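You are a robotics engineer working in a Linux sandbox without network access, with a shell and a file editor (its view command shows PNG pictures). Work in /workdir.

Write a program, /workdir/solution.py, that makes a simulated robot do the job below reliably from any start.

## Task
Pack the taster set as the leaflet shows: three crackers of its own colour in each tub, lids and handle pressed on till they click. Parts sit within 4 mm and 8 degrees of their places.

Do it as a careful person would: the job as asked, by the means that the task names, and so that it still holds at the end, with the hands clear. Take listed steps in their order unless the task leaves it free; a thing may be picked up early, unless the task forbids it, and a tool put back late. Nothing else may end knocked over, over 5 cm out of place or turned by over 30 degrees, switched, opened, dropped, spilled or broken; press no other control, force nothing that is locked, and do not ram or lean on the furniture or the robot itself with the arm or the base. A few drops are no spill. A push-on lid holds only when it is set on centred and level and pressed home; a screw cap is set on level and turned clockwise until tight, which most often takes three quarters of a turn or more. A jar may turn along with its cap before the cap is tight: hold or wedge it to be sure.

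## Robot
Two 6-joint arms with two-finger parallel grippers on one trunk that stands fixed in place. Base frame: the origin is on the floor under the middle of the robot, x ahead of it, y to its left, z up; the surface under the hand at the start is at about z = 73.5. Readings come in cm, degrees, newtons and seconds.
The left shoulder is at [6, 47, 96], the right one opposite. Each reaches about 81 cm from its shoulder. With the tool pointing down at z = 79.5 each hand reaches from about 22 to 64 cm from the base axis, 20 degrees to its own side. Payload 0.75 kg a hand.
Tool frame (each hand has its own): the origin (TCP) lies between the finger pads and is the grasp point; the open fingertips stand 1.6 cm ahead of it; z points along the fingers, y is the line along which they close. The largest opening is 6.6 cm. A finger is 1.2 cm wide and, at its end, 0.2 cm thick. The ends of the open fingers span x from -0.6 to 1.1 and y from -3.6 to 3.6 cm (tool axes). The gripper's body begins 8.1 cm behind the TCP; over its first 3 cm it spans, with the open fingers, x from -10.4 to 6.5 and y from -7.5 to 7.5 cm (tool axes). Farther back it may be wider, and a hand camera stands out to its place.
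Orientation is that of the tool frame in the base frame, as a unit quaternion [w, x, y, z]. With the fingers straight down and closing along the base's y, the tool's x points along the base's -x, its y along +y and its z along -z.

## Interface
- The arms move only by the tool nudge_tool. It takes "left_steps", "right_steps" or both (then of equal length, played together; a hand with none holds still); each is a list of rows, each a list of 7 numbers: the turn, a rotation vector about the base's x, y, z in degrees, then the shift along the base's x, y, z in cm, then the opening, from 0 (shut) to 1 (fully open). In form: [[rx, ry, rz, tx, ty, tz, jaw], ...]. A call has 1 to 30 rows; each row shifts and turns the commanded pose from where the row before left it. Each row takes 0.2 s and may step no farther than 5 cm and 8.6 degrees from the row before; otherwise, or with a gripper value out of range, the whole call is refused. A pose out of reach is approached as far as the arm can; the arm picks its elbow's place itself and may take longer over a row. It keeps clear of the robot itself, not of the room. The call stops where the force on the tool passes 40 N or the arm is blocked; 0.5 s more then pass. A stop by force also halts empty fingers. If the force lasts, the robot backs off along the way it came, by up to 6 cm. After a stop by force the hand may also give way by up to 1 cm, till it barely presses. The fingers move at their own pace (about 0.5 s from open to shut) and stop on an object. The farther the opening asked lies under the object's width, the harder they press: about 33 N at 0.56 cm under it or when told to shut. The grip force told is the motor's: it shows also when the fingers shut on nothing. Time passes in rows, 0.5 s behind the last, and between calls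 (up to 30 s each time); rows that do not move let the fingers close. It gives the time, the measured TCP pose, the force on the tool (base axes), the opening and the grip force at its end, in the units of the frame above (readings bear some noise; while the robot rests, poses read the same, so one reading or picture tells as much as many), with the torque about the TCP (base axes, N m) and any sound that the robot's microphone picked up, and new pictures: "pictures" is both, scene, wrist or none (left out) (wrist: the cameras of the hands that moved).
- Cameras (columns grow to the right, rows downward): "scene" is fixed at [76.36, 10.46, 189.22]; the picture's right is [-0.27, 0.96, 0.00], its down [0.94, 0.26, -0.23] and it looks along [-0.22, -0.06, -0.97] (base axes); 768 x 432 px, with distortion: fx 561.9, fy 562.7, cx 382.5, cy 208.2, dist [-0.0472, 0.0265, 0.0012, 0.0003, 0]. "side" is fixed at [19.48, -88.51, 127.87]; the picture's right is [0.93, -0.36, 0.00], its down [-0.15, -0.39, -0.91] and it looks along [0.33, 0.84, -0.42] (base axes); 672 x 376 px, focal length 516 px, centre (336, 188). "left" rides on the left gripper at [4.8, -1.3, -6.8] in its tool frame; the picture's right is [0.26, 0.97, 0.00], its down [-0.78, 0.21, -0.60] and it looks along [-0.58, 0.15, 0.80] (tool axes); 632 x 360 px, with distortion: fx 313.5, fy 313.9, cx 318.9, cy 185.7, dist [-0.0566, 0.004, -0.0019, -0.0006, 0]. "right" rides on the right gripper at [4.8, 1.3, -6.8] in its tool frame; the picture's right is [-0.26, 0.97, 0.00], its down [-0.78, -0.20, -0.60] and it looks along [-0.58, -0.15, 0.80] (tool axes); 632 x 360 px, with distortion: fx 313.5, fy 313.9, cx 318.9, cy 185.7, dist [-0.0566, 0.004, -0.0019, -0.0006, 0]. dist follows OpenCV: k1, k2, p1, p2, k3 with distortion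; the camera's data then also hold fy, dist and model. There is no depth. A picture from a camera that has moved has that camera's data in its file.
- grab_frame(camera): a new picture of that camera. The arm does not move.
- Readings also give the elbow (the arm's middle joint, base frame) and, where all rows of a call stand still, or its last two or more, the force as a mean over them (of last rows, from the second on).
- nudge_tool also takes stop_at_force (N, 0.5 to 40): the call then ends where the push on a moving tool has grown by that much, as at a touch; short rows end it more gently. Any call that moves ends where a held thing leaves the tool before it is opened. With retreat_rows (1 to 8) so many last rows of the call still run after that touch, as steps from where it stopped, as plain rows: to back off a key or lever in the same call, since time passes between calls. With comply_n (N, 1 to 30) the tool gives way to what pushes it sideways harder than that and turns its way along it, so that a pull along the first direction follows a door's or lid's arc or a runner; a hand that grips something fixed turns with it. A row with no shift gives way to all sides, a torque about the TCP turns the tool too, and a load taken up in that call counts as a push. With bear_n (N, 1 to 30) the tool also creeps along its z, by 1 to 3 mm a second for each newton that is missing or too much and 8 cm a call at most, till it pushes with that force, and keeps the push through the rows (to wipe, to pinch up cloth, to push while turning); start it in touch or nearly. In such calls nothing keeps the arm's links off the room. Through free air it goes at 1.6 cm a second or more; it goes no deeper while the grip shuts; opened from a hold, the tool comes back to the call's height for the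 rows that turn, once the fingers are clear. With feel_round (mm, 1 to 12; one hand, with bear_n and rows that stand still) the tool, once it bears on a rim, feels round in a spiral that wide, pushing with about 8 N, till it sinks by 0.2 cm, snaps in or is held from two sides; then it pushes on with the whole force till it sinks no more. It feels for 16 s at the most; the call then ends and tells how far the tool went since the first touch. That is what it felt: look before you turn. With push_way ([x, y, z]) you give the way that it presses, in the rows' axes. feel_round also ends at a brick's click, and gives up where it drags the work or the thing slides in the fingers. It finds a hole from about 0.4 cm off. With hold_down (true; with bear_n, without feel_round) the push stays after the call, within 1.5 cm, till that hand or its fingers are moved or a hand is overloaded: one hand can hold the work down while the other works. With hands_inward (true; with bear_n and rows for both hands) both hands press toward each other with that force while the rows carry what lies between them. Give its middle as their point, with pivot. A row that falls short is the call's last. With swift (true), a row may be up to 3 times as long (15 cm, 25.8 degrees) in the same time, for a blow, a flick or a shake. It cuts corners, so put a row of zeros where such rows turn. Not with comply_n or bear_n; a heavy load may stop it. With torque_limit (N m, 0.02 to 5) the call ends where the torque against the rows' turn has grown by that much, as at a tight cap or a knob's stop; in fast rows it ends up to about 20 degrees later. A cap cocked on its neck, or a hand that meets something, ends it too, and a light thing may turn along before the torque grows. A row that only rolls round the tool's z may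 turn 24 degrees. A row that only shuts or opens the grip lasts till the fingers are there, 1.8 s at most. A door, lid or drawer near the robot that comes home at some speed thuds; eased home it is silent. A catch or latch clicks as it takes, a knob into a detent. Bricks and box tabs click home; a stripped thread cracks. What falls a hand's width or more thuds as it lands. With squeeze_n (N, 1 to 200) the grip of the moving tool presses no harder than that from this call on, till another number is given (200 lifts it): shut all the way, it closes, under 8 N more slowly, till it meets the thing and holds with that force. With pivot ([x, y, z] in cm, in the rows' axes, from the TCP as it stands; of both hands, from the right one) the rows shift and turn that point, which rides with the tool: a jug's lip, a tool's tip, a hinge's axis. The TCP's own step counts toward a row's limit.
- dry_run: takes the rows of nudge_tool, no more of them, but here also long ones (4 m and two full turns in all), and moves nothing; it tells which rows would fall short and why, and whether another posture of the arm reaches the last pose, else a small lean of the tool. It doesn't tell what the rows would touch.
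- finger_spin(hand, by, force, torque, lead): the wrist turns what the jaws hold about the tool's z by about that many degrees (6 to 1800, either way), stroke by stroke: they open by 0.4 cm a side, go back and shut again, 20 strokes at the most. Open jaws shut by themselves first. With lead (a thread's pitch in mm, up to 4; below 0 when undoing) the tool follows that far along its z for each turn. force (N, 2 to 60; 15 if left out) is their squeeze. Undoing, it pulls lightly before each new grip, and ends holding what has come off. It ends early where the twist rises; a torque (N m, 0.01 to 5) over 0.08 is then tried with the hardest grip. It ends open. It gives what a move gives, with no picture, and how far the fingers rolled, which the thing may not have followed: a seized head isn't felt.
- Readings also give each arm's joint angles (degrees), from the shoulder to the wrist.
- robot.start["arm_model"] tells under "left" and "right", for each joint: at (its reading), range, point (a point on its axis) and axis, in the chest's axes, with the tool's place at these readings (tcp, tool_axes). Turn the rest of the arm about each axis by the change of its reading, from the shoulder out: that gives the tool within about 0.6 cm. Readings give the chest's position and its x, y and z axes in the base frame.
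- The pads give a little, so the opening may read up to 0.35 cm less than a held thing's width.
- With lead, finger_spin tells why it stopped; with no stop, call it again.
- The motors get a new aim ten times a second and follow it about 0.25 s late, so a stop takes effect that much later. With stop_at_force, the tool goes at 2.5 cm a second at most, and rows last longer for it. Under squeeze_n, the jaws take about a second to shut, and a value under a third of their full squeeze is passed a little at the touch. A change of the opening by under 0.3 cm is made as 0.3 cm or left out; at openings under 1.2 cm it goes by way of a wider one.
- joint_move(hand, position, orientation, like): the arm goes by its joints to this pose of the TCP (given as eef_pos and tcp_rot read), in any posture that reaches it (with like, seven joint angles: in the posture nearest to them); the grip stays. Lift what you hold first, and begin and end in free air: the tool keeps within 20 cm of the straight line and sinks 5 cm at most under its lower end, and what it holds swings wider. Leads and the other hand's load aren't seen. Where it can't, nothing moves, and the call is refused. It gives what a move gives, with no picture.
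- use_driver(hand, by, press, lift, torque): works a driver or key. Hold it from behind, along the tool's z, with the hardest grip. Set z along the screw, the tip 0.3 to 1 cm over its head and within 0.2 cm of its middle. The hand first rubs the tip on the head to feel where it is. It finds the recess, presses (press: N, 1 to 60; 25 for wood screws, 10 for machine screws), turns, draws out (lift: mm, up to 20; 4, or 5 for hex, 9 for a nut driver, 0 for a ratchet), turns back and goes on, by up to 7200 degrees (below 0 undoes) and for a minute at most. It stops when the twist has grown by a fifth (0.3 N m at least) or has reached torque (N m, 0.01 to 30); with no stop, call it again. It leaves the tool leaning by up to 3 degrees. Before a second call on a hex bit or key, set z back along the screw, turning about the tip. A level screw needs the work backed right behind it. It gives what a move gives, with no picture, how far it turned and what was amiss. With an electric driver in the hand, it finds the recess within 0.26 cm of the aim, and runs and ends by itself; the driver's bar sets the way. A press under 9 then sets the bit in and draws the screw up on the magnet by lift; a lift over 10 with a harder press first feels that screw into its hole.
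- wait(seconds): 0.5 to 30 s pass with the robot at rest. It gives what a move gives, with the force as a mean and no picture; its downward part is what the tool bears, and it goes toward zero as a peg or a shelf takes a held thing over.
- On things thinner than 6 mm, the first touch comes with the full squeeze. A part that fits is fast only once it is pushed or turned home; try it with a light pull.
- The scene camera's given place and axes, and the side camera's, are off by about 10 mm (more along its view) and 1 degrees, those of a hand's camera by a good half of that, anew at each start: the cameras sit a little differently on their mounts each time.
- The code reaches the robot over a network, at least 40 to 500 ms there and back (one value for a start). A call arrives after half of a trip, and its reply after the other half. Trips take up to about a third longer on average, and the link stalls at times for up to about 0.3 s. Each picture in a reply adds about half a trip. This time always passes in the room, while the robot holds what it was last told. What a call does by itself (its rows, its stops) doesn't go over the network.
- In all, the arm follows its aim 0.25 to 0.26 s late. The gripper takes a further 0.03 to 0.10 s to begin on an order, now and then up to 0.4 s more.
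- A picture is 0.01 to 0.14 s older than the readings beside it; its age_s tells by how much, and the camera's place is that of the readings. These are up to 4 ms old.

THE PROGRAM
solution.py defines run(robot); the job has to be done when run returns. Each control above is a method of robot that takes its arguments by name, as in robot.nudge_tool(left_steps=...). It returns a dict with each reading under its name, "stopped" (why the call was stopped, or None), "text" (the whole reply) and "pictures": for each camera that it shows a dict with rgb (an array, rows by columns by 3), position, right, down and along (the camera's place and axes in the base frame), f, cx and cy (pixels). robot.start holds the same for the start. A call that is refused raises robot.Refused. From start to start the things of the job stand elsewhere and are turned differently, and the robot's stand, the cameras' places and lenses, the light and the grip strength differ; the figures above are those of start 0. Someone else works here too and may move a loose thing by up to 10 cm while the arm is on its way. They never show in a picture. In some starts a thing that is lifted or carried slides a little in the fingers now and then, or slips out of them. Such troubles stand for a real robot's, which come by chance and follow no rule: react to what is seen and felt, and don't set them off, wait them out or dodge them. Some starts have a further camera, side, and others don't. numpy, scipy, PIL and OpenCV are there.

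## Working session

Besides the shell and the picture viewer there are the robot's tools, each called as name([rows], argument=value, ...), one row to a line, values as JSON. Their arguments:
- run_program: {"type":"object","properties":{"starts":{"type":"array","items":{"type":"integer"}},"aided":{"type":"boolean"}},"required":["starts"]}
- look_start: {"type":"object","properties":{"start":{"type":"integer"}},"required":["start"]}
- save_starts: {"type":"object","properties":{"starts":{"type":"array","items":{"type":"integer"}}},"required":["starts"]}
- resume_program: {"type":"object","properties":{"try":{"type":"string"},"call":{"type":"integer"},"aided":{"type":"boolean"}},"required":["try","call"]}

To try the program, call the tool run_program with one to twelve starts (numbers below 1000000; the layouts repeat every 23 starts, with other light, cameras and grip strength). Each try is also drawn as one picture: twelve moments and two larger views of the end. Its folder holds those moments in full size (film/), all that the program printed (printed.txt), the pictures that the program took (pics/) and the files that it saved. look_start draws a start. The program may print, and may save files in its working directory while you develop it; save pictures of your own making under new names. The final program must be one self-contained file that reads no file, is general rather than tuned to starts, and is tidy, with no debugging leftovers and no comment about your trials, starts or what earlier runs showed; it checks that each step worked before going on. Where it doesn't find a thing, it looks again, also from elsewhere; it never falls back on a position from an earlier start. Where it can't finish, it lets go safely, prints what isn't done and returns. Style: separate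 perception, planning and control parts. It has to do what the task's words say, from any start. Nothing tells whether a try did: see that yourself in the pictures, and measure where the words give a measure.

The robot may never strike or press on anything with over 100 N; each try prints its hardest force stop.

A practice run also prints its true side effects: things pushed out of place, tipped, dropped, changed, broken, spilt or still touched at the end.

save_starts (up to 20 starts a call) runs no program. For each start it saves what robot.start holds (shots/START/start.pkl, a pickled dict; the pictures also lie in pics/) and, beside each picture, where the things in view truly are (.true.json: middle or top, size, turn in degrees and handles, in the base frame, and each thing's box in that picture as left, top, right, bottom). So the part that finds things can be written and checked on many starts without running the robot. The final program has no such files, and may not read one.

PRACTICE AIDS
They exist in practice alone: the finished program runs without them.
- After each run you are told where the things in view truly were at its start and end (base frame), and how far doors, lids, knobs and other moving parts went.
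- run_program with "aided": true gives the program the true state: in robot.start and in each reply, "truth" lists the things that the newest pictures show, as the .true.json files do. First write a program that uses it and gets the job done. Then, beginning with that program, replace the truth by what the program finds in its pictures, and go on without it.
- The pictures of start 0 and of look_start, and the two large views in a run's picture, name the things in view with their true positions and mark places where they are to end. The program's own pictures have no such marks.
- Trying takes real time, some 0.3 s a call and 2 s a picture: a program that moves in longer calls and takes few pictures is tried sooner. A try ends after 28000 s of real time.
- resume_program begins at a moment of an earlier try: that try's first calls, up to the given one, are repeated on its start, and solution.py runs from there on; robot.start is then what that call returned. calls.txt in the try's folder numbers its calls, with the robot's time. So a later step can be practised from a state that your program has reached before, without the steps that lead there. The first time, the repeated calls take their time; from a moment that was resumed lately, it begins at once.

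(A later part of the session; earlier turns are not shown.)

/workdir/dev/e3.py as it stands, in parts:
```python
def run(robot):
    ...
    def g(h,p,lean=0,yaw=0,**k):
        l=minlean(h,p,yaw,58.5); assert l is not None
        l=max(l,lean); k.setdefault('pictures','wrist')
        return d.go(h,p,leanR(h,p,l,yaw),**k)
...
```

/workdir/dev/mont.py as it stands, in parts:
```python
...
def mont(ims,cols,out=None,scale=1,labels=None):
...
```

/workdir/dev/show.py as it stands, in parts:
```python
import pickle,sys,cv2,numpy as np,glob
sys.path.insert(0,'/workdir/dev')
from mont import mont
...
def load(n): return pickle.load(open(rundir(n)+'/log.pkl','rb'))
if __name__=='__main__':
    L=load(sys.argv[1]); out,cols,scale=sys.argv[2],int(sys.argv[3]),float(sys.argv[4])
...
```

```bash
cd /workdir; cat > dev/vis.py <<'EOF'
import numpy as np, cv2
from scipy.spatial.transform import Rotation as Rot
from scipy.optimize import least_squares, minimize
class View:
    def __init__(s,pic):
        s.rgb=np.asarray(pic['rgb'],np.float32); s.h,s.w=s.rgb.shape[:2]
        s.f=np.array([pic['f'],pic.get('fy',pic['f'])]); s.c=np.array([pic['cx'],pic['cy']])
        s.dist=np.array(pic.get('dist',np.zeros(5)),float)
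        A=np.array([pic['right'],pic['down'],pic['along']],float).T
        u,_,vt=np.linalg.svd(A); s.R=u@vt; s.p=np.array(pic['position'],float)
        s.R0,s.p0=s.R.copy(),s.p.copy()
    def proj(s,P,R=None,p=None):
        R=s.R if R is None else R; p=s.p if p is None else p
        Q=(np.asarray(P)-p)@R; z=np.maximum(Q[...,2],1e-2); x=Q[...,0]/z; y=Q[...,1]/z
        k1,k2,p1,p2,k3=s.dist; r2=np.minimum(x*x+y*y,3.); g=1+r2*(k1+r2*(k2+r2*k3))
        return np.stack([x*g+2*p1*x*y+p2*(r2+2*x*x),y*g+p1*(r2+2*y*y)+2*p2*x*y],-1)*s.f+s.c
    def rays(s,uv):
        K=np.array([[s.f[0],0,s.c[0]],[0,s.f[1],s.c[1]],[0,0,1]])
        n=cv2.undistortPointsIter(np.asarray(uv,float).reshape(-1,1,2),K,s.dist,None,None,(3,20,1e-6)).reshape(-1,2)
        return np.c_[n,np.ones(len(n))]@s.R.T
    def onplane(s,uv,z):
        d=s.rays(uv); return s.p+d*((z-s.p[2])/d[:,2])[:,None]
def samp(img,uv):
    uv=np.asarray(uv,np.float32); sh=uv.shape[:-1]; uv=uv.reshape(-1,uv.shape[-2],2) if uv.ndim>2 else uv[None]
    o=cv2.remap(img,uv[...,0],uv[...,1],cv2.INTER_LINEAR,borderMode=cv2.BORDER_REPLICATE)
    return o.reshape(sh+img.shape[2:])
def rotv(v): return Rot.from_rotvec(v).as_matrix()
def circle(c,r,n):
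    a=np.arange(n)*2*np.pi/n; u=np.c_[np.cos(a),np.sin(a),0*a]
    return np.array(c)+r*u,np.c_[-u[:,1],u[:,0],0*a]
def seg(a,b,n):
    a,b=np.array(a,float),np.array(b,float); t=(np.arange(n)+.5)/n
    return a+t[:,None]*(b-a),np.tile((b-a)/np.linalg.norm(b-a),(n,1))
def blocked(P,eye,c,r0,r1,z0,z1):
    # ray P->eye passes through annular cylinder
    d=eye-P; zs=np.linspace(z0,z1,12)
    t=(zs[None]-P[:,2:3])/d[:,2:3]
    rr=np.hypot(P[:,0:1]+t*d[:,0:1]-c[0],P[:,1:2]+t*d[:,1:2]-c[1])
    ok=t>1e-3
    lo=np.where(ok,rr,np.inf).min(1); hi=np.where(ok,rr,-np.inf).max(1)
    return (lo<r1)&(hi>r0)
def edges(img,uv,nrm,k,pol=None):
    t=np.arange(-k-1.5,k+1.51,.5); tan=np.c_[-nrm[:,1],nrm[:,0]]
    pr=sum(samp(img,uv[:,None]+t[None,:,None]*nrm[:,None]+o*tan[:,None]) for o in(-1,0,1))/3
    g=(pr[:,4:]-pr[:,:-4]+pr[:,3:-1]-pr[:,1:-3]); t=t[2:-2]
    m=np.linalg.norm(g,axis=-1) if pol is None else (g*pol[:,None]).sum(-1)
    i=np.argmax(m[:,1:-1]*np.exp(-.3*(t[1:-1]/k)**2),1)+1; r=np.arange(len(uv))
    a,b,c=m[r,i-1],m[r,i],m[r,i+1]
    ok=(b>=a-.5)&(b>=c-.5)
    return t[i]+.5*np.clip(.5*(a-c)/np.minimum(a-2*b+c,-1e-6),-1,1),np.where(ok,b,0)
EOF
cat > dev/carfit.py <<'EOF'
import sys; sys.path.insert(0,'/workdir/dev')
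from vis import *; from show import load; from mont import mont
import pickle
NAMES=['L','W','T','pitch','ro','ri','h','disc','zd','bx','bo','bi','bh','px','py0','py1']
G0=dict(L=13.2,W=4.2,T=.3,pitch=7.2,ro=2.95,ri=2.5,h=2.1,disc=2.0,zd=.32,bx=11.7,bo=.95,bi=.55,bh=2.5,px=1.8,py0=3.2,py1=4.1)
def model(g):
    o=[]
    L,W,T=g['L'],g['W'],g['T']
    C=[(-L,-W),(L,-W),(L,W),(-L,W)]
    for i in range(4):
        for z,k in((T,'top'),(0,'bot')): o.append((k,)+seg(C[i]+(z,),C[(i+1)%4]+(z,),50 if i%2==0 else 16))
    for i in(-1,0,1):
        x=i*g['pitch']
        o.append(('ro',)+circle([x,0,g['h']],g['ro'],40)); o.append(('ri',)+circle([x,0,g['h']],g['ri'],40))
        o.append(('disc',)+circle([x,0,g['zd']],g['disc'],40))
        o.append(('patch',)+seg([x-g['px'],-g['py0'],T],[x-g['px'],-g['py1'],T],4))
        o.append(('patch',)+seg([x+g['px'],-g['py0'],T],[x+g['px'],-g['py1'],T],4))
        o.append(('patch',)+seg([x-g['px'],-g['py0'],T],[x+g['px'],-g['py0'],T],10))
    for i in(-1,1):
        o.append(('bo',)+circle([i*g['bx'],0,g['bh']],g['bo'],16)); o.append(('bi',)+circle([i*g['bx'],0,g['bh']],g['bi'],12))
    return np.concatenate([[k]*len(p) for k,p,t in o]),np.vstack([p for k,p,t in o]),np.vstack([t for k,p,t in o])
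def visible(g,kind,P,T,eye):
    v=np.ones(len(P),bool); out=np.c_[T[:,1],-T[:,0],0*T[:,0]]
    face=((eye-P)*out).sum(1)>0
    v&=~((kind=='top')&face)&~((kind=='bot')&~face)
    for i in(-1,0,1): v&=~blocked(P,eye,[i*g['pitch'],0],g['ri']-.1,g['ro']+.1,g['T'],g['h']-.01)
    for i in(-1,1): v&=~blocked(P,eye,[i*g['bx'],0],0,g['bo']+.1,g['T'],g['bh']-.01)
    v&=~((kind=='bot')|(kind=='top'))|~((P[:,1]<-4)&(np.abs((P[:,0]+g['pitch']/2)%g['pitch']-g['pitch']/2)<g['px']+.2)&(np.abs(P[:,0])<10))
    return v
def coarse(v,g):
    rgb=cv2.GaussianBlur(v.rgb,(0,0),1); s=rgb.sum(-1)+15
    pink=((rgb[...,0]-rgb[...,1])/s>.12)&((rgb[...,2]-rgb[...,1])/s>.0)
    dark=rgb.max(-1)<60
    tab=(rgb[...,1]>rgb[...,0])&~dark
    L,W=g['L'],g['W']
    def rect(L,W): return np.vstack([seg((-L,-W,.3),(L,-W,.3),30)[0],seg((-L,W,.3),(L,W,.3),30)[0],seg((-L,-W,.3),(-L,W,.3),12)[0],seg((L,-W,.3),(L,W,.3),12)[0]])
    Pin=rect(L-.5,W-.5); Pout=rect(L+.7,W+.7); D=np.vstack([circle([i*g['pitch'],0,.4],1,8)[0] for i in(-1,0,1)])
    A=(pink*1.-tab).astype(np.float32); B=np.where(dark,0,1-2.*pink).astype(np.float32)
    best=None
    a=np.radians(np.arange(-7,7.1,.7)); W3=np.array(np.meshgrid(a,a,np.radians([-6,-3,0,3,6]))).reshape(3,-1).T
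    Rs=v.R@rotv(W3); sc=0
    for P,I,w in((Pin,A,1),(Pout,-A,1),(D,B,2)):
        Q=np.einsum('pi,nij->npj',P-v.p,Rs); uv=v.proj(Q,np.eye(3),np.zeros(3))
        ins=(uv[...,0]>0)&(uv[...,0]<v.w)&(uv[...,1]>0)&(uv[...,1]<v.h)
        sc=sc+w*(samp(cv2.GaussianBlur(I,(0,0),2),uv)*ins).sum(1)
    v.R=Rs[np.argmax(sc)]
def measure(v,g,k,use=None):
    kind,P,T=model(g); vis=visible(g,kind,P,T,v.p)
    uv=v.proj(P); t=v.proj(P+.01*T)-uv; t/=np.linalg.norm(t,axis=1)[:,None]+1e-9; n=np.c_[-t[:,1],t[:,0]]
    dark=cv2.dilate((cv2.GaussianBlur(v.rgb,(0,0),1).max(-1)<62).astype(np.float32),np.ones((2*int(k)+5,)*2))
    vis&=(uv[:,0]>k+3)&(uv[:,0]<v.w-k-3)&(uv[:,1]>k+3)&(uv[:,1]<v.h-k-3)&(samp(dark,uv)<.5)
    if use is not None: vis&=np.isin(kind,use)
    i=np.nonzero(vis)[0]
    if len(i)==0: return i,uv[i],n[i],np.zeros(0)
    d,m=edges(v.rgb,uv[i],n[i],k); ok=m>14; i=i[ok]
    return i,uv[i]+d[ok,None]*n[i],n[i],np.clip(m[ok]/60,0,1)
def fitview(v,g,ks=(10,7,5,3,2,2)):
    _,P,_=model(g)
    for k in ks:
        i,q,n,w=measure(v,g,k,['top','bot','disc','patch'] if k>4 else None)
        def f(x): return np.r_[w*((v.proj(P[i],rotv(x[:3])@v.R,v.p+x[3:])-q)*n).sum(1),(v.p+x[3:]-v.p0)*.3]
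        x=least_squares(f,np.zeros(6),loss='soft_l1' if k>4 else 'cauchy',f_scale=k/5).x
        v.R=rotv(x[:3])@v.R; v.p=v.p+x[3:]
    r=f(np.zeros(6))[:-3]/w
    return len(i),np.median(np.abs(r))
def draw(v,g,sc=2):
    im=cv2.resize(v.rgb[...,::-1].astype(np.uint8),None,fx=sc,fy=sc,interpolation=cv2.INTER_CUBIC)
    kind,P,T=model(g); vis=visible(g,kind,P,T,v.p)
    for u in v.proj(P[vis]):
        if abs(u).max()<2000: cv2.circle(im,tuple(np.round(((u+.5)*sc-.5)*16).astype(int)),16,(255,255,0),-1,cv2.LINE_AA,4)
    return im
def views(L,tags):
    car=[t for t in L[0][2]['truth'] if 'carrier' in t['name']][0]
    Rc=rotv([0,0,np.radians(car['yaw'])]); pc=np.array(car['centre'][:2]+[73.5]); o=[]
    for j,(tag,k,r) in enumerate(L):
        if tag in tags:
            for h,pic in r['pictures'].items():
                v=View(pic); v.hand=h; v.reply=r; v.j=j; v.Rc=Rc; v.pc=pc
                v.R=v.R0=Rc.T@v.R; v.p=v.p0=Rc.T@(v.p-pc); o.append(v)
    return o
if __name__=='__main__':
    L=pickle.load(open('/workdir/runs/005_start15/log.pkl','rb')); V=views(L,['cal']); g=dict(G0)
    for v in V[:44]:
        coarse(v,g); print(v.j,v.hand,fitview(v,g),np.round(v.Rc@(v.p-v.p0),2),np.round(v.Rc@np.degrees(Rot.from_matrix(v.R@v.R0.T).as_rotvec()),2))
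    mont([draw(v,g,1.3) for v in V[:6]],2,'/workdir/v/a.png')
EOF
python3 dev/carfit.py
```

```text
2 right (194, np.float64(0.2284773758053792)) [ 0.04 -0.32  0.15] [-1.06  0.09 -1.06]
3 right (344, np.float64(0.2528952056886703)) [-0.68  0.3   0.27] [ 0.39 -1.75 -1.32]
4 right (336, np.float64(0.287997558858057)) [-0.73  0.3   0.32] [ 0.52 -1.68 -1.47]
5 right (189, np.float64(0.42333169160964956)) [-0.02 -0.71 -0.1 ] [-0.68  0.39 -0.77]
6 right (226, np.float64(0.316037092697497)) [-1.36 -0.36 -0.24] [ 0.83 -2.03 -2.22]
7 right (308, np.float64(0.352907404345431)) [-0.55  0.23  0.31] [-0.28 -1.66 -1.99]
8 right (356, np.float64(0.334457703129298)) [-0.24 -0.36  0.11] [ 0.25 -1.29 -1.92]
9 right (289, np.float64(0.3953700163664684)) [-0.3  -0.32  0.19] [-0.34 -1.34 -2.77]
10 right (335, np.float64(0.24947025812592968)) [-0.95  0.19  0.48] [ 0.65 -1.1  -0.87]
11 right (357, np.float64(0.2565411959351929)) [-0.66  0.41  0.32] [ 0.17 -1.91 -1.69]
12 right (299, np.float64(0.40743798768551265)) [-0.57 -0.34  0.24] [ 0.67 -0.46 -0.78]
13 right (286, np.float64(0.38111918091766894)) [-0.38 -0.15  0.22] [-0.08 -1.39 -1.92]
14 right (54, np.float64(0.40619167004301315)) [ 6.25  4.85 -6.94] [14.09 13.59 12.48]
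15 right (309, np.float64(0.372854026820686)) [-0.36 -0.29  0.09] [-0.21 -0.92 -1.75]
16 right (206, np.float64(0.39931332876591774)) [-1.04 -1.32 -2.72] [ 5.94 -0.59 -1.36]
17 right (309, np.float64(0.40230318444680396)) [-0.28 -0.16  0.14] [ 0.06 -1.35 -1.91]
18 right (282, np.float64(0.30983301909912125)) [-1.   -0.03  0.6 ] [ 0.69 -0.43 -0.43]
19 right (231, np.float64(0.33264911531541475)) [-0.34 -0.25  0.27] [-1.68 -0.6  -2.56]
20 right (361, np.float64(0.33176203433495643)) [-0.38 -0.29  0.35] [ 0.37 -1.   -1.51]
21 right (269, np.float64(0.4305167562146353)) [-1.01 -0.18 -0.04] [ 1.54 -0.97 -1.04]
22 right (293, np.float64(0.23929542756836605)) [-0.69  0.62  0.2 ] [-0.32 -2.27 -1.96]
23 right (305, np.float64(0.39542459284279413)) [-0.51 -0.17  0.28] [ 0.4  -0.94 -1.16]
25 left (224, np.float64(0.4585546317500867)) [-0.44  1.32 -1.66] [ 0.62 -2.89 -3.87]
26 left (310, np.float64(0.3619010824203878)) [-0.86 -0.26 -0.28] [ 3.54 -2.42 -1.87]
27 left (253, np.float64(0.3832526472585286)) [-0.02  0.81 -0.15] [ 2.38 -1.51 -3.15]
28 left (340, np.float64(0.23001001399438203)) [-0.48  0.57 -0.11] [ 1.56 -1.94 -4.15]
29 left (170, np.float64(0.4618750228747056)) [ 0.46  1.6  -1.13] [ 0.38 -1.25 -1.77]
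30 left (256, np.float64(0.3646144514723212)) [ 0.35  0.77 -0.11] [ 2.45 -1.34 -2.91]
31 left (365, np.float64(0.3181855434409201)) [-0.78  0.36 -0.18] [ 2.12 -2.6  -2.32]
32 left (158, np.float64(0.37017421169453746)) [ 0.04  1.47 -0.79] [ 1.25 -1.8  -2.21]
33 left (333, np.float64(0.1774771989021849)) [-0.71  0.32 -0.1 ] [ 0.92 -2.5  -3.97]
34 left (353, np.float64(0.22667253034350343)) [-0.01  0.89 -0.15] [ 2.19 -1.72 -3.41]
35 left (305, np.float64(0.2739993187805051)) [-0.98 -0.12 -0.24] [ 1.99 -2.8  -2.46]
36 left (355, np.float64(0.20732299300407275)) [-0.01  0.91 -0.08] [ 2.16 -1.63 -3.81]
37 left (298, np.float64(0.24967468278947197)) [ 0.87  0.75 -0.15] [ 2.88 -1.37 -2.78]
38 left (389, np.float64(0.2166151968654013)) [-0.01  0.97  0.03] [ 2.23 -1.79 -3.34]
39 left (274, np.float64(0.2985446104781732)) [ 0.    0.91 -0.34] [ 2.14 -1.43 -4.28]
40 left (352, np.float64(0.26561243450893446)) [-0.85  0.21 -0.14] [ 2.19 -2.57 -2.61]
41 left (136, np.float64(0.5137628878672983)) [-1.15  0.99 -2.28] [-0.64 -4.5  -2.69]
42 left (92, np.float64(0.46754774694020235)) [-0.14  1.92 -4.07] [-17.71   6.06  -4.22]
43 left (139, np.float64(0.5659561756471302)) [-8.89  4.11 -1.47] [-0.79 -9.79 10.11]
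44 left (346, np.float64(0.33591274932588444)) [-0.92 -0.11 -0.11] [ 2.48 -2.74 -1.93]
45 left (232, np.float64(0.23223025650923906)) [ 0.65  0.91 -0.33] [ 2.29 -0.85 -4.68]
46 left (271, np.float64(0.26655732111881725)) [-0.37  0.71 -0.28] [ 1.85 -1.71 -3.56]
```

View /workdir/v/a.png

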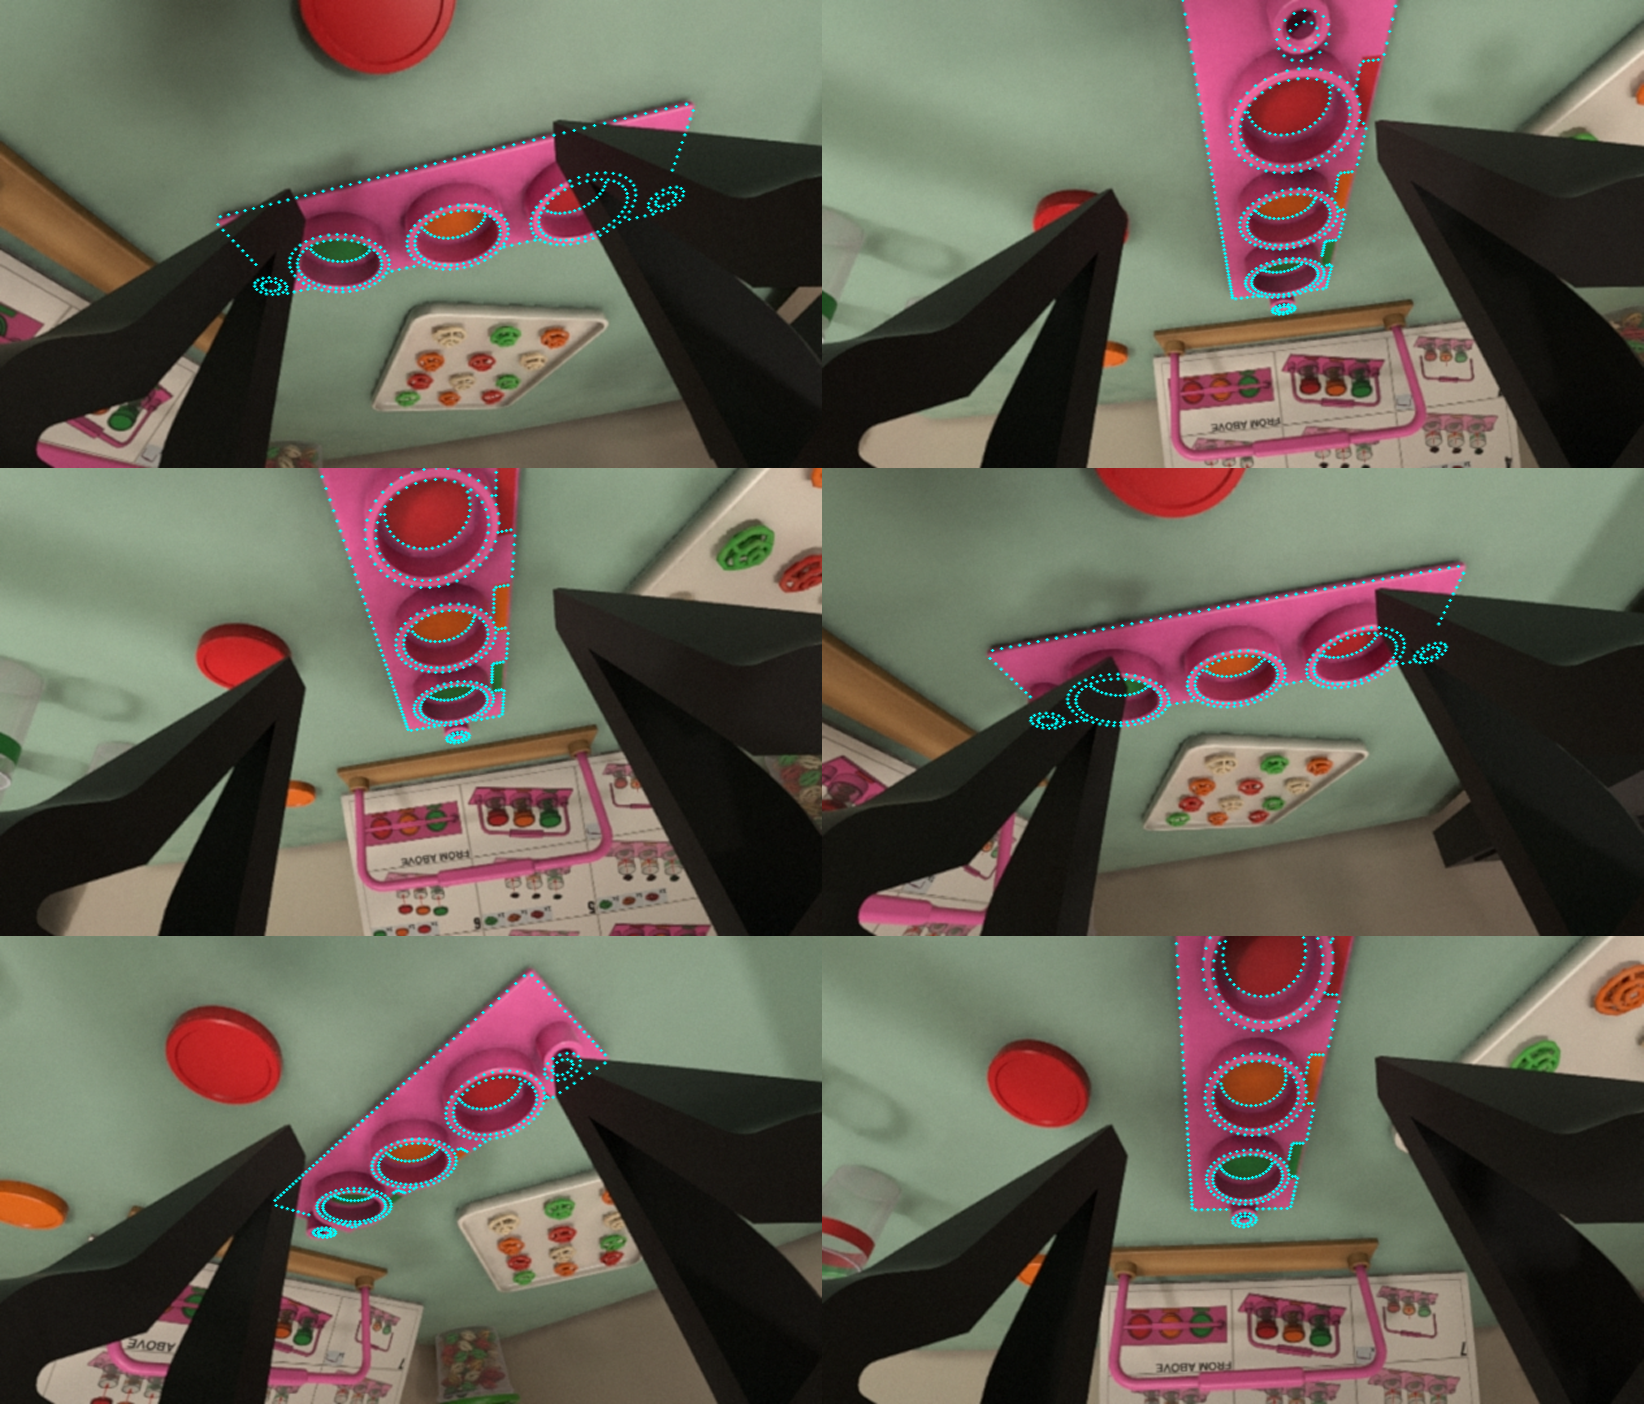

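```bash
cd /workdir; cat > dev/carba.py <<'EOF'
import sys; sys.path.insert(0,'/workdir/dev')
from carfit import *
from scipy.sparse import lil_matrix
import json
V=[]
for f in('005_start15','005_start19','004_start20'):
    L=pickle.load(open(f'/workdir/runs/{f}/log.pkl','rb')); vs=views(L,['cal','car'])
    for v in vs: v.run=f
    V+=vs
g=dict(G0); g['bx']=11.5
for v in V: coarse(v,g); v.q=fitview(v,g)
A=V
V=[v for v in V if v.q[0]>225 and v.q[1]<.42 and np.linalg.norm(v.p-v.p0)<2]
print(len(V))
free=[n for n in NAMES if n not in('L','py1')]
for it,k in enumerate((4,3,3,2,2,2)):
    M=[measure(v,g,k) for v in V]
    def f(x):
        gg=dict(g); gg.update({n:g[n]+x[j] for j,n in enumerate(free)}); _,P,_=model(gg); y=x[len(free):].reshape(-1,6)
        Rs=rotv(y[:,:3])
        return np.concatenate([w*((v.proj(P[i],R@v.R,v.p+z[3:])-q)*n).sum(1) for v,(i,q,n,w),z,R in zip(V,M,y,Rs)])
    N=sum(len(m[0]) for m in M); S=lil_matrix((N,len(free)+6*len(V))); S[:,:len(free)]=1; a=0
    for j,m in enumerate(M): S[a:a+len(m[0]),len(free)+6*j:len(free)+6*j+6]=1; a+=len(m[0])
    r=least_squares(f,np.zeros(S.shape[1]),jac_sparsity=S,loss='cauchy',f_scale=k/4,x_scale='jac',max_nfev=12); x=r.x
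    g.update({n:g[n]+x[j] for j,n in enumerate(free)})
    for v,z in zip(V,x[len(free):].reshape(-1,6)): v.R=rotv(z[:3])@v.R; v.p=v.p+z[3:]
    print({n:round(float(g[n]),3) for n in g},np.median(abs(r.fun)))
json.dump(g,open('/workdir/dev/car.json','w'))
kind,P,_=model(g)
ks=np.concatenate([kind[m[0]] for m in M])
for k in set(ks): print(k,(ks==k).sum(),np.median(r.fun[ks==k]),np.median(abs(r.fun[ks==k])))
out=[]
for v in A:
    v.R,v.p=v.R0,v.p0; coarse(v,g); v.q=fitview(v,g,(10,7,7,5,3,3,2,2))
    out.append(dict(run=v.run,hand=v.hand,j=v.j,q=v.q,R=v.Rc@v.R,p=v.Rc@v.p+v.pc,R0=v.Rc@v.R0,p0=v.Rc@v.p0+v.pc,reply={k:x for k,x in v.reply.items() if k!='pictures'}))
pickle.dump(out,open('/workdir/dev/poses.pkl','wb'))
v=[v for v in A if v.run=='004_start20']
mont([draw(v[2],g,4)[:1000,800:2200],draw(v[4],g,4)[:800,500:1900]],1,'/workdir/v/a.png')
EOF
time python3 dev/carba.py
```

```text
62
{'L': 13.2, 'W': 4.181, 'T': 0.331, 'pitch': 7.234, 'ro': 2.916, 'ri': 2.444, 'h': 2.052, 'disc': 2.019, 'zd': 0.334, 'bx': 11.461, 'bo': 0.916, 'bi': 0.535, 'bh': 2.37, 'px': 2.008, 'py0': 3.203, 'py1': 4.1} 0.3831816370577902
{'L': 13.2, 'W': 4.178, 'T': 0.338, 'pitch': 7.236, 'ro': 2.909, 'ri': 2.435, 'h': 2.038, 'disc': 2.017, 'zd': 0.333, 'bx': 11.44, 'bo': 0.909, 'bi': 0.523, 'bh': 2.313, 'px': 2.02, 'py0': 3.204, 'py1': 4.1} 0.3231804544467161
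{'L': 13.2, 'W': 4.177, 'T': 0.336, 'pitch': 7.239, 'ro': 2.905, 'ri': 2.436, 'h': 2.029, 'disc': 2.015, 'zd': 0.332, 'bx': 11.419, 'bo': 0.886, 'bi': 0.507, 'bh': 2.277, 'px': 2.02, 'py0': 3.203, 'py1': 4.1} 0.31637312314617877
{'L': 13.2, 'W': 4.178, 'T': 0.334, 'pitch': 7.24, 'ro': 2.903, 'ri': 2.431, 'h': 2.027, 'disc': 2.014, 'zd': 0.33, 'bx': 11.408, 'bo': 0.89, 'bi': 0.493, 'bh': 2.263, 'px': 2.022, 'py0': 3.204, 'py1': 4.1} 0.27459898864943916
{'L': 13.2, 'W': 4.178, 'T': 0.331, 'pitch': 7.241, 'ro': 2.903, 'ri': 2.431, 'h': 2.024, 'disc': 2.013, 'zd': 0.329, 'bx': 11.408, 'bo': 0.894, 'bi': 0.493, 'bh': 2.261, 'px': 2.022, 'py0': 3.204, 'py1': 4.1} 0.2638858374404571
{'L': 13.2, 'W': 4.178, 'T': 0.328, 'pitch': 7.242, 'ro': 2.903, 'ri': 2.43, 'h': 2.02, 'disc': 2.013, 'zd': 0.327, 'bx': 11.406, 'bo': 0.895, 'bi': 0.489, 'bh': 2.259, 'px': 2.022, 'py0': 3.204, 'py1': 4.1} 0.25828417681639526
ro 5357 -0.00522280472155068 0.4916627747804032
patch 1991 -0.009754969002857649 0.12934305864301468
ri 6022 0.07643868635996334 0.29966306716856606
disc 2910 0.010699229272393192 0.12063290611744115
bi 691 0.03735660320774915 0.46629430241794334
bo 763 -0.019894006956371467 0.6112000127598542
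bot 1261 0.14497661659016495 0.3248023043502075
top 2551 -0.00654189411064045 0.15398728740902923
real	0m54.543s
user	0m58.918s
sys	0m1.338s
```

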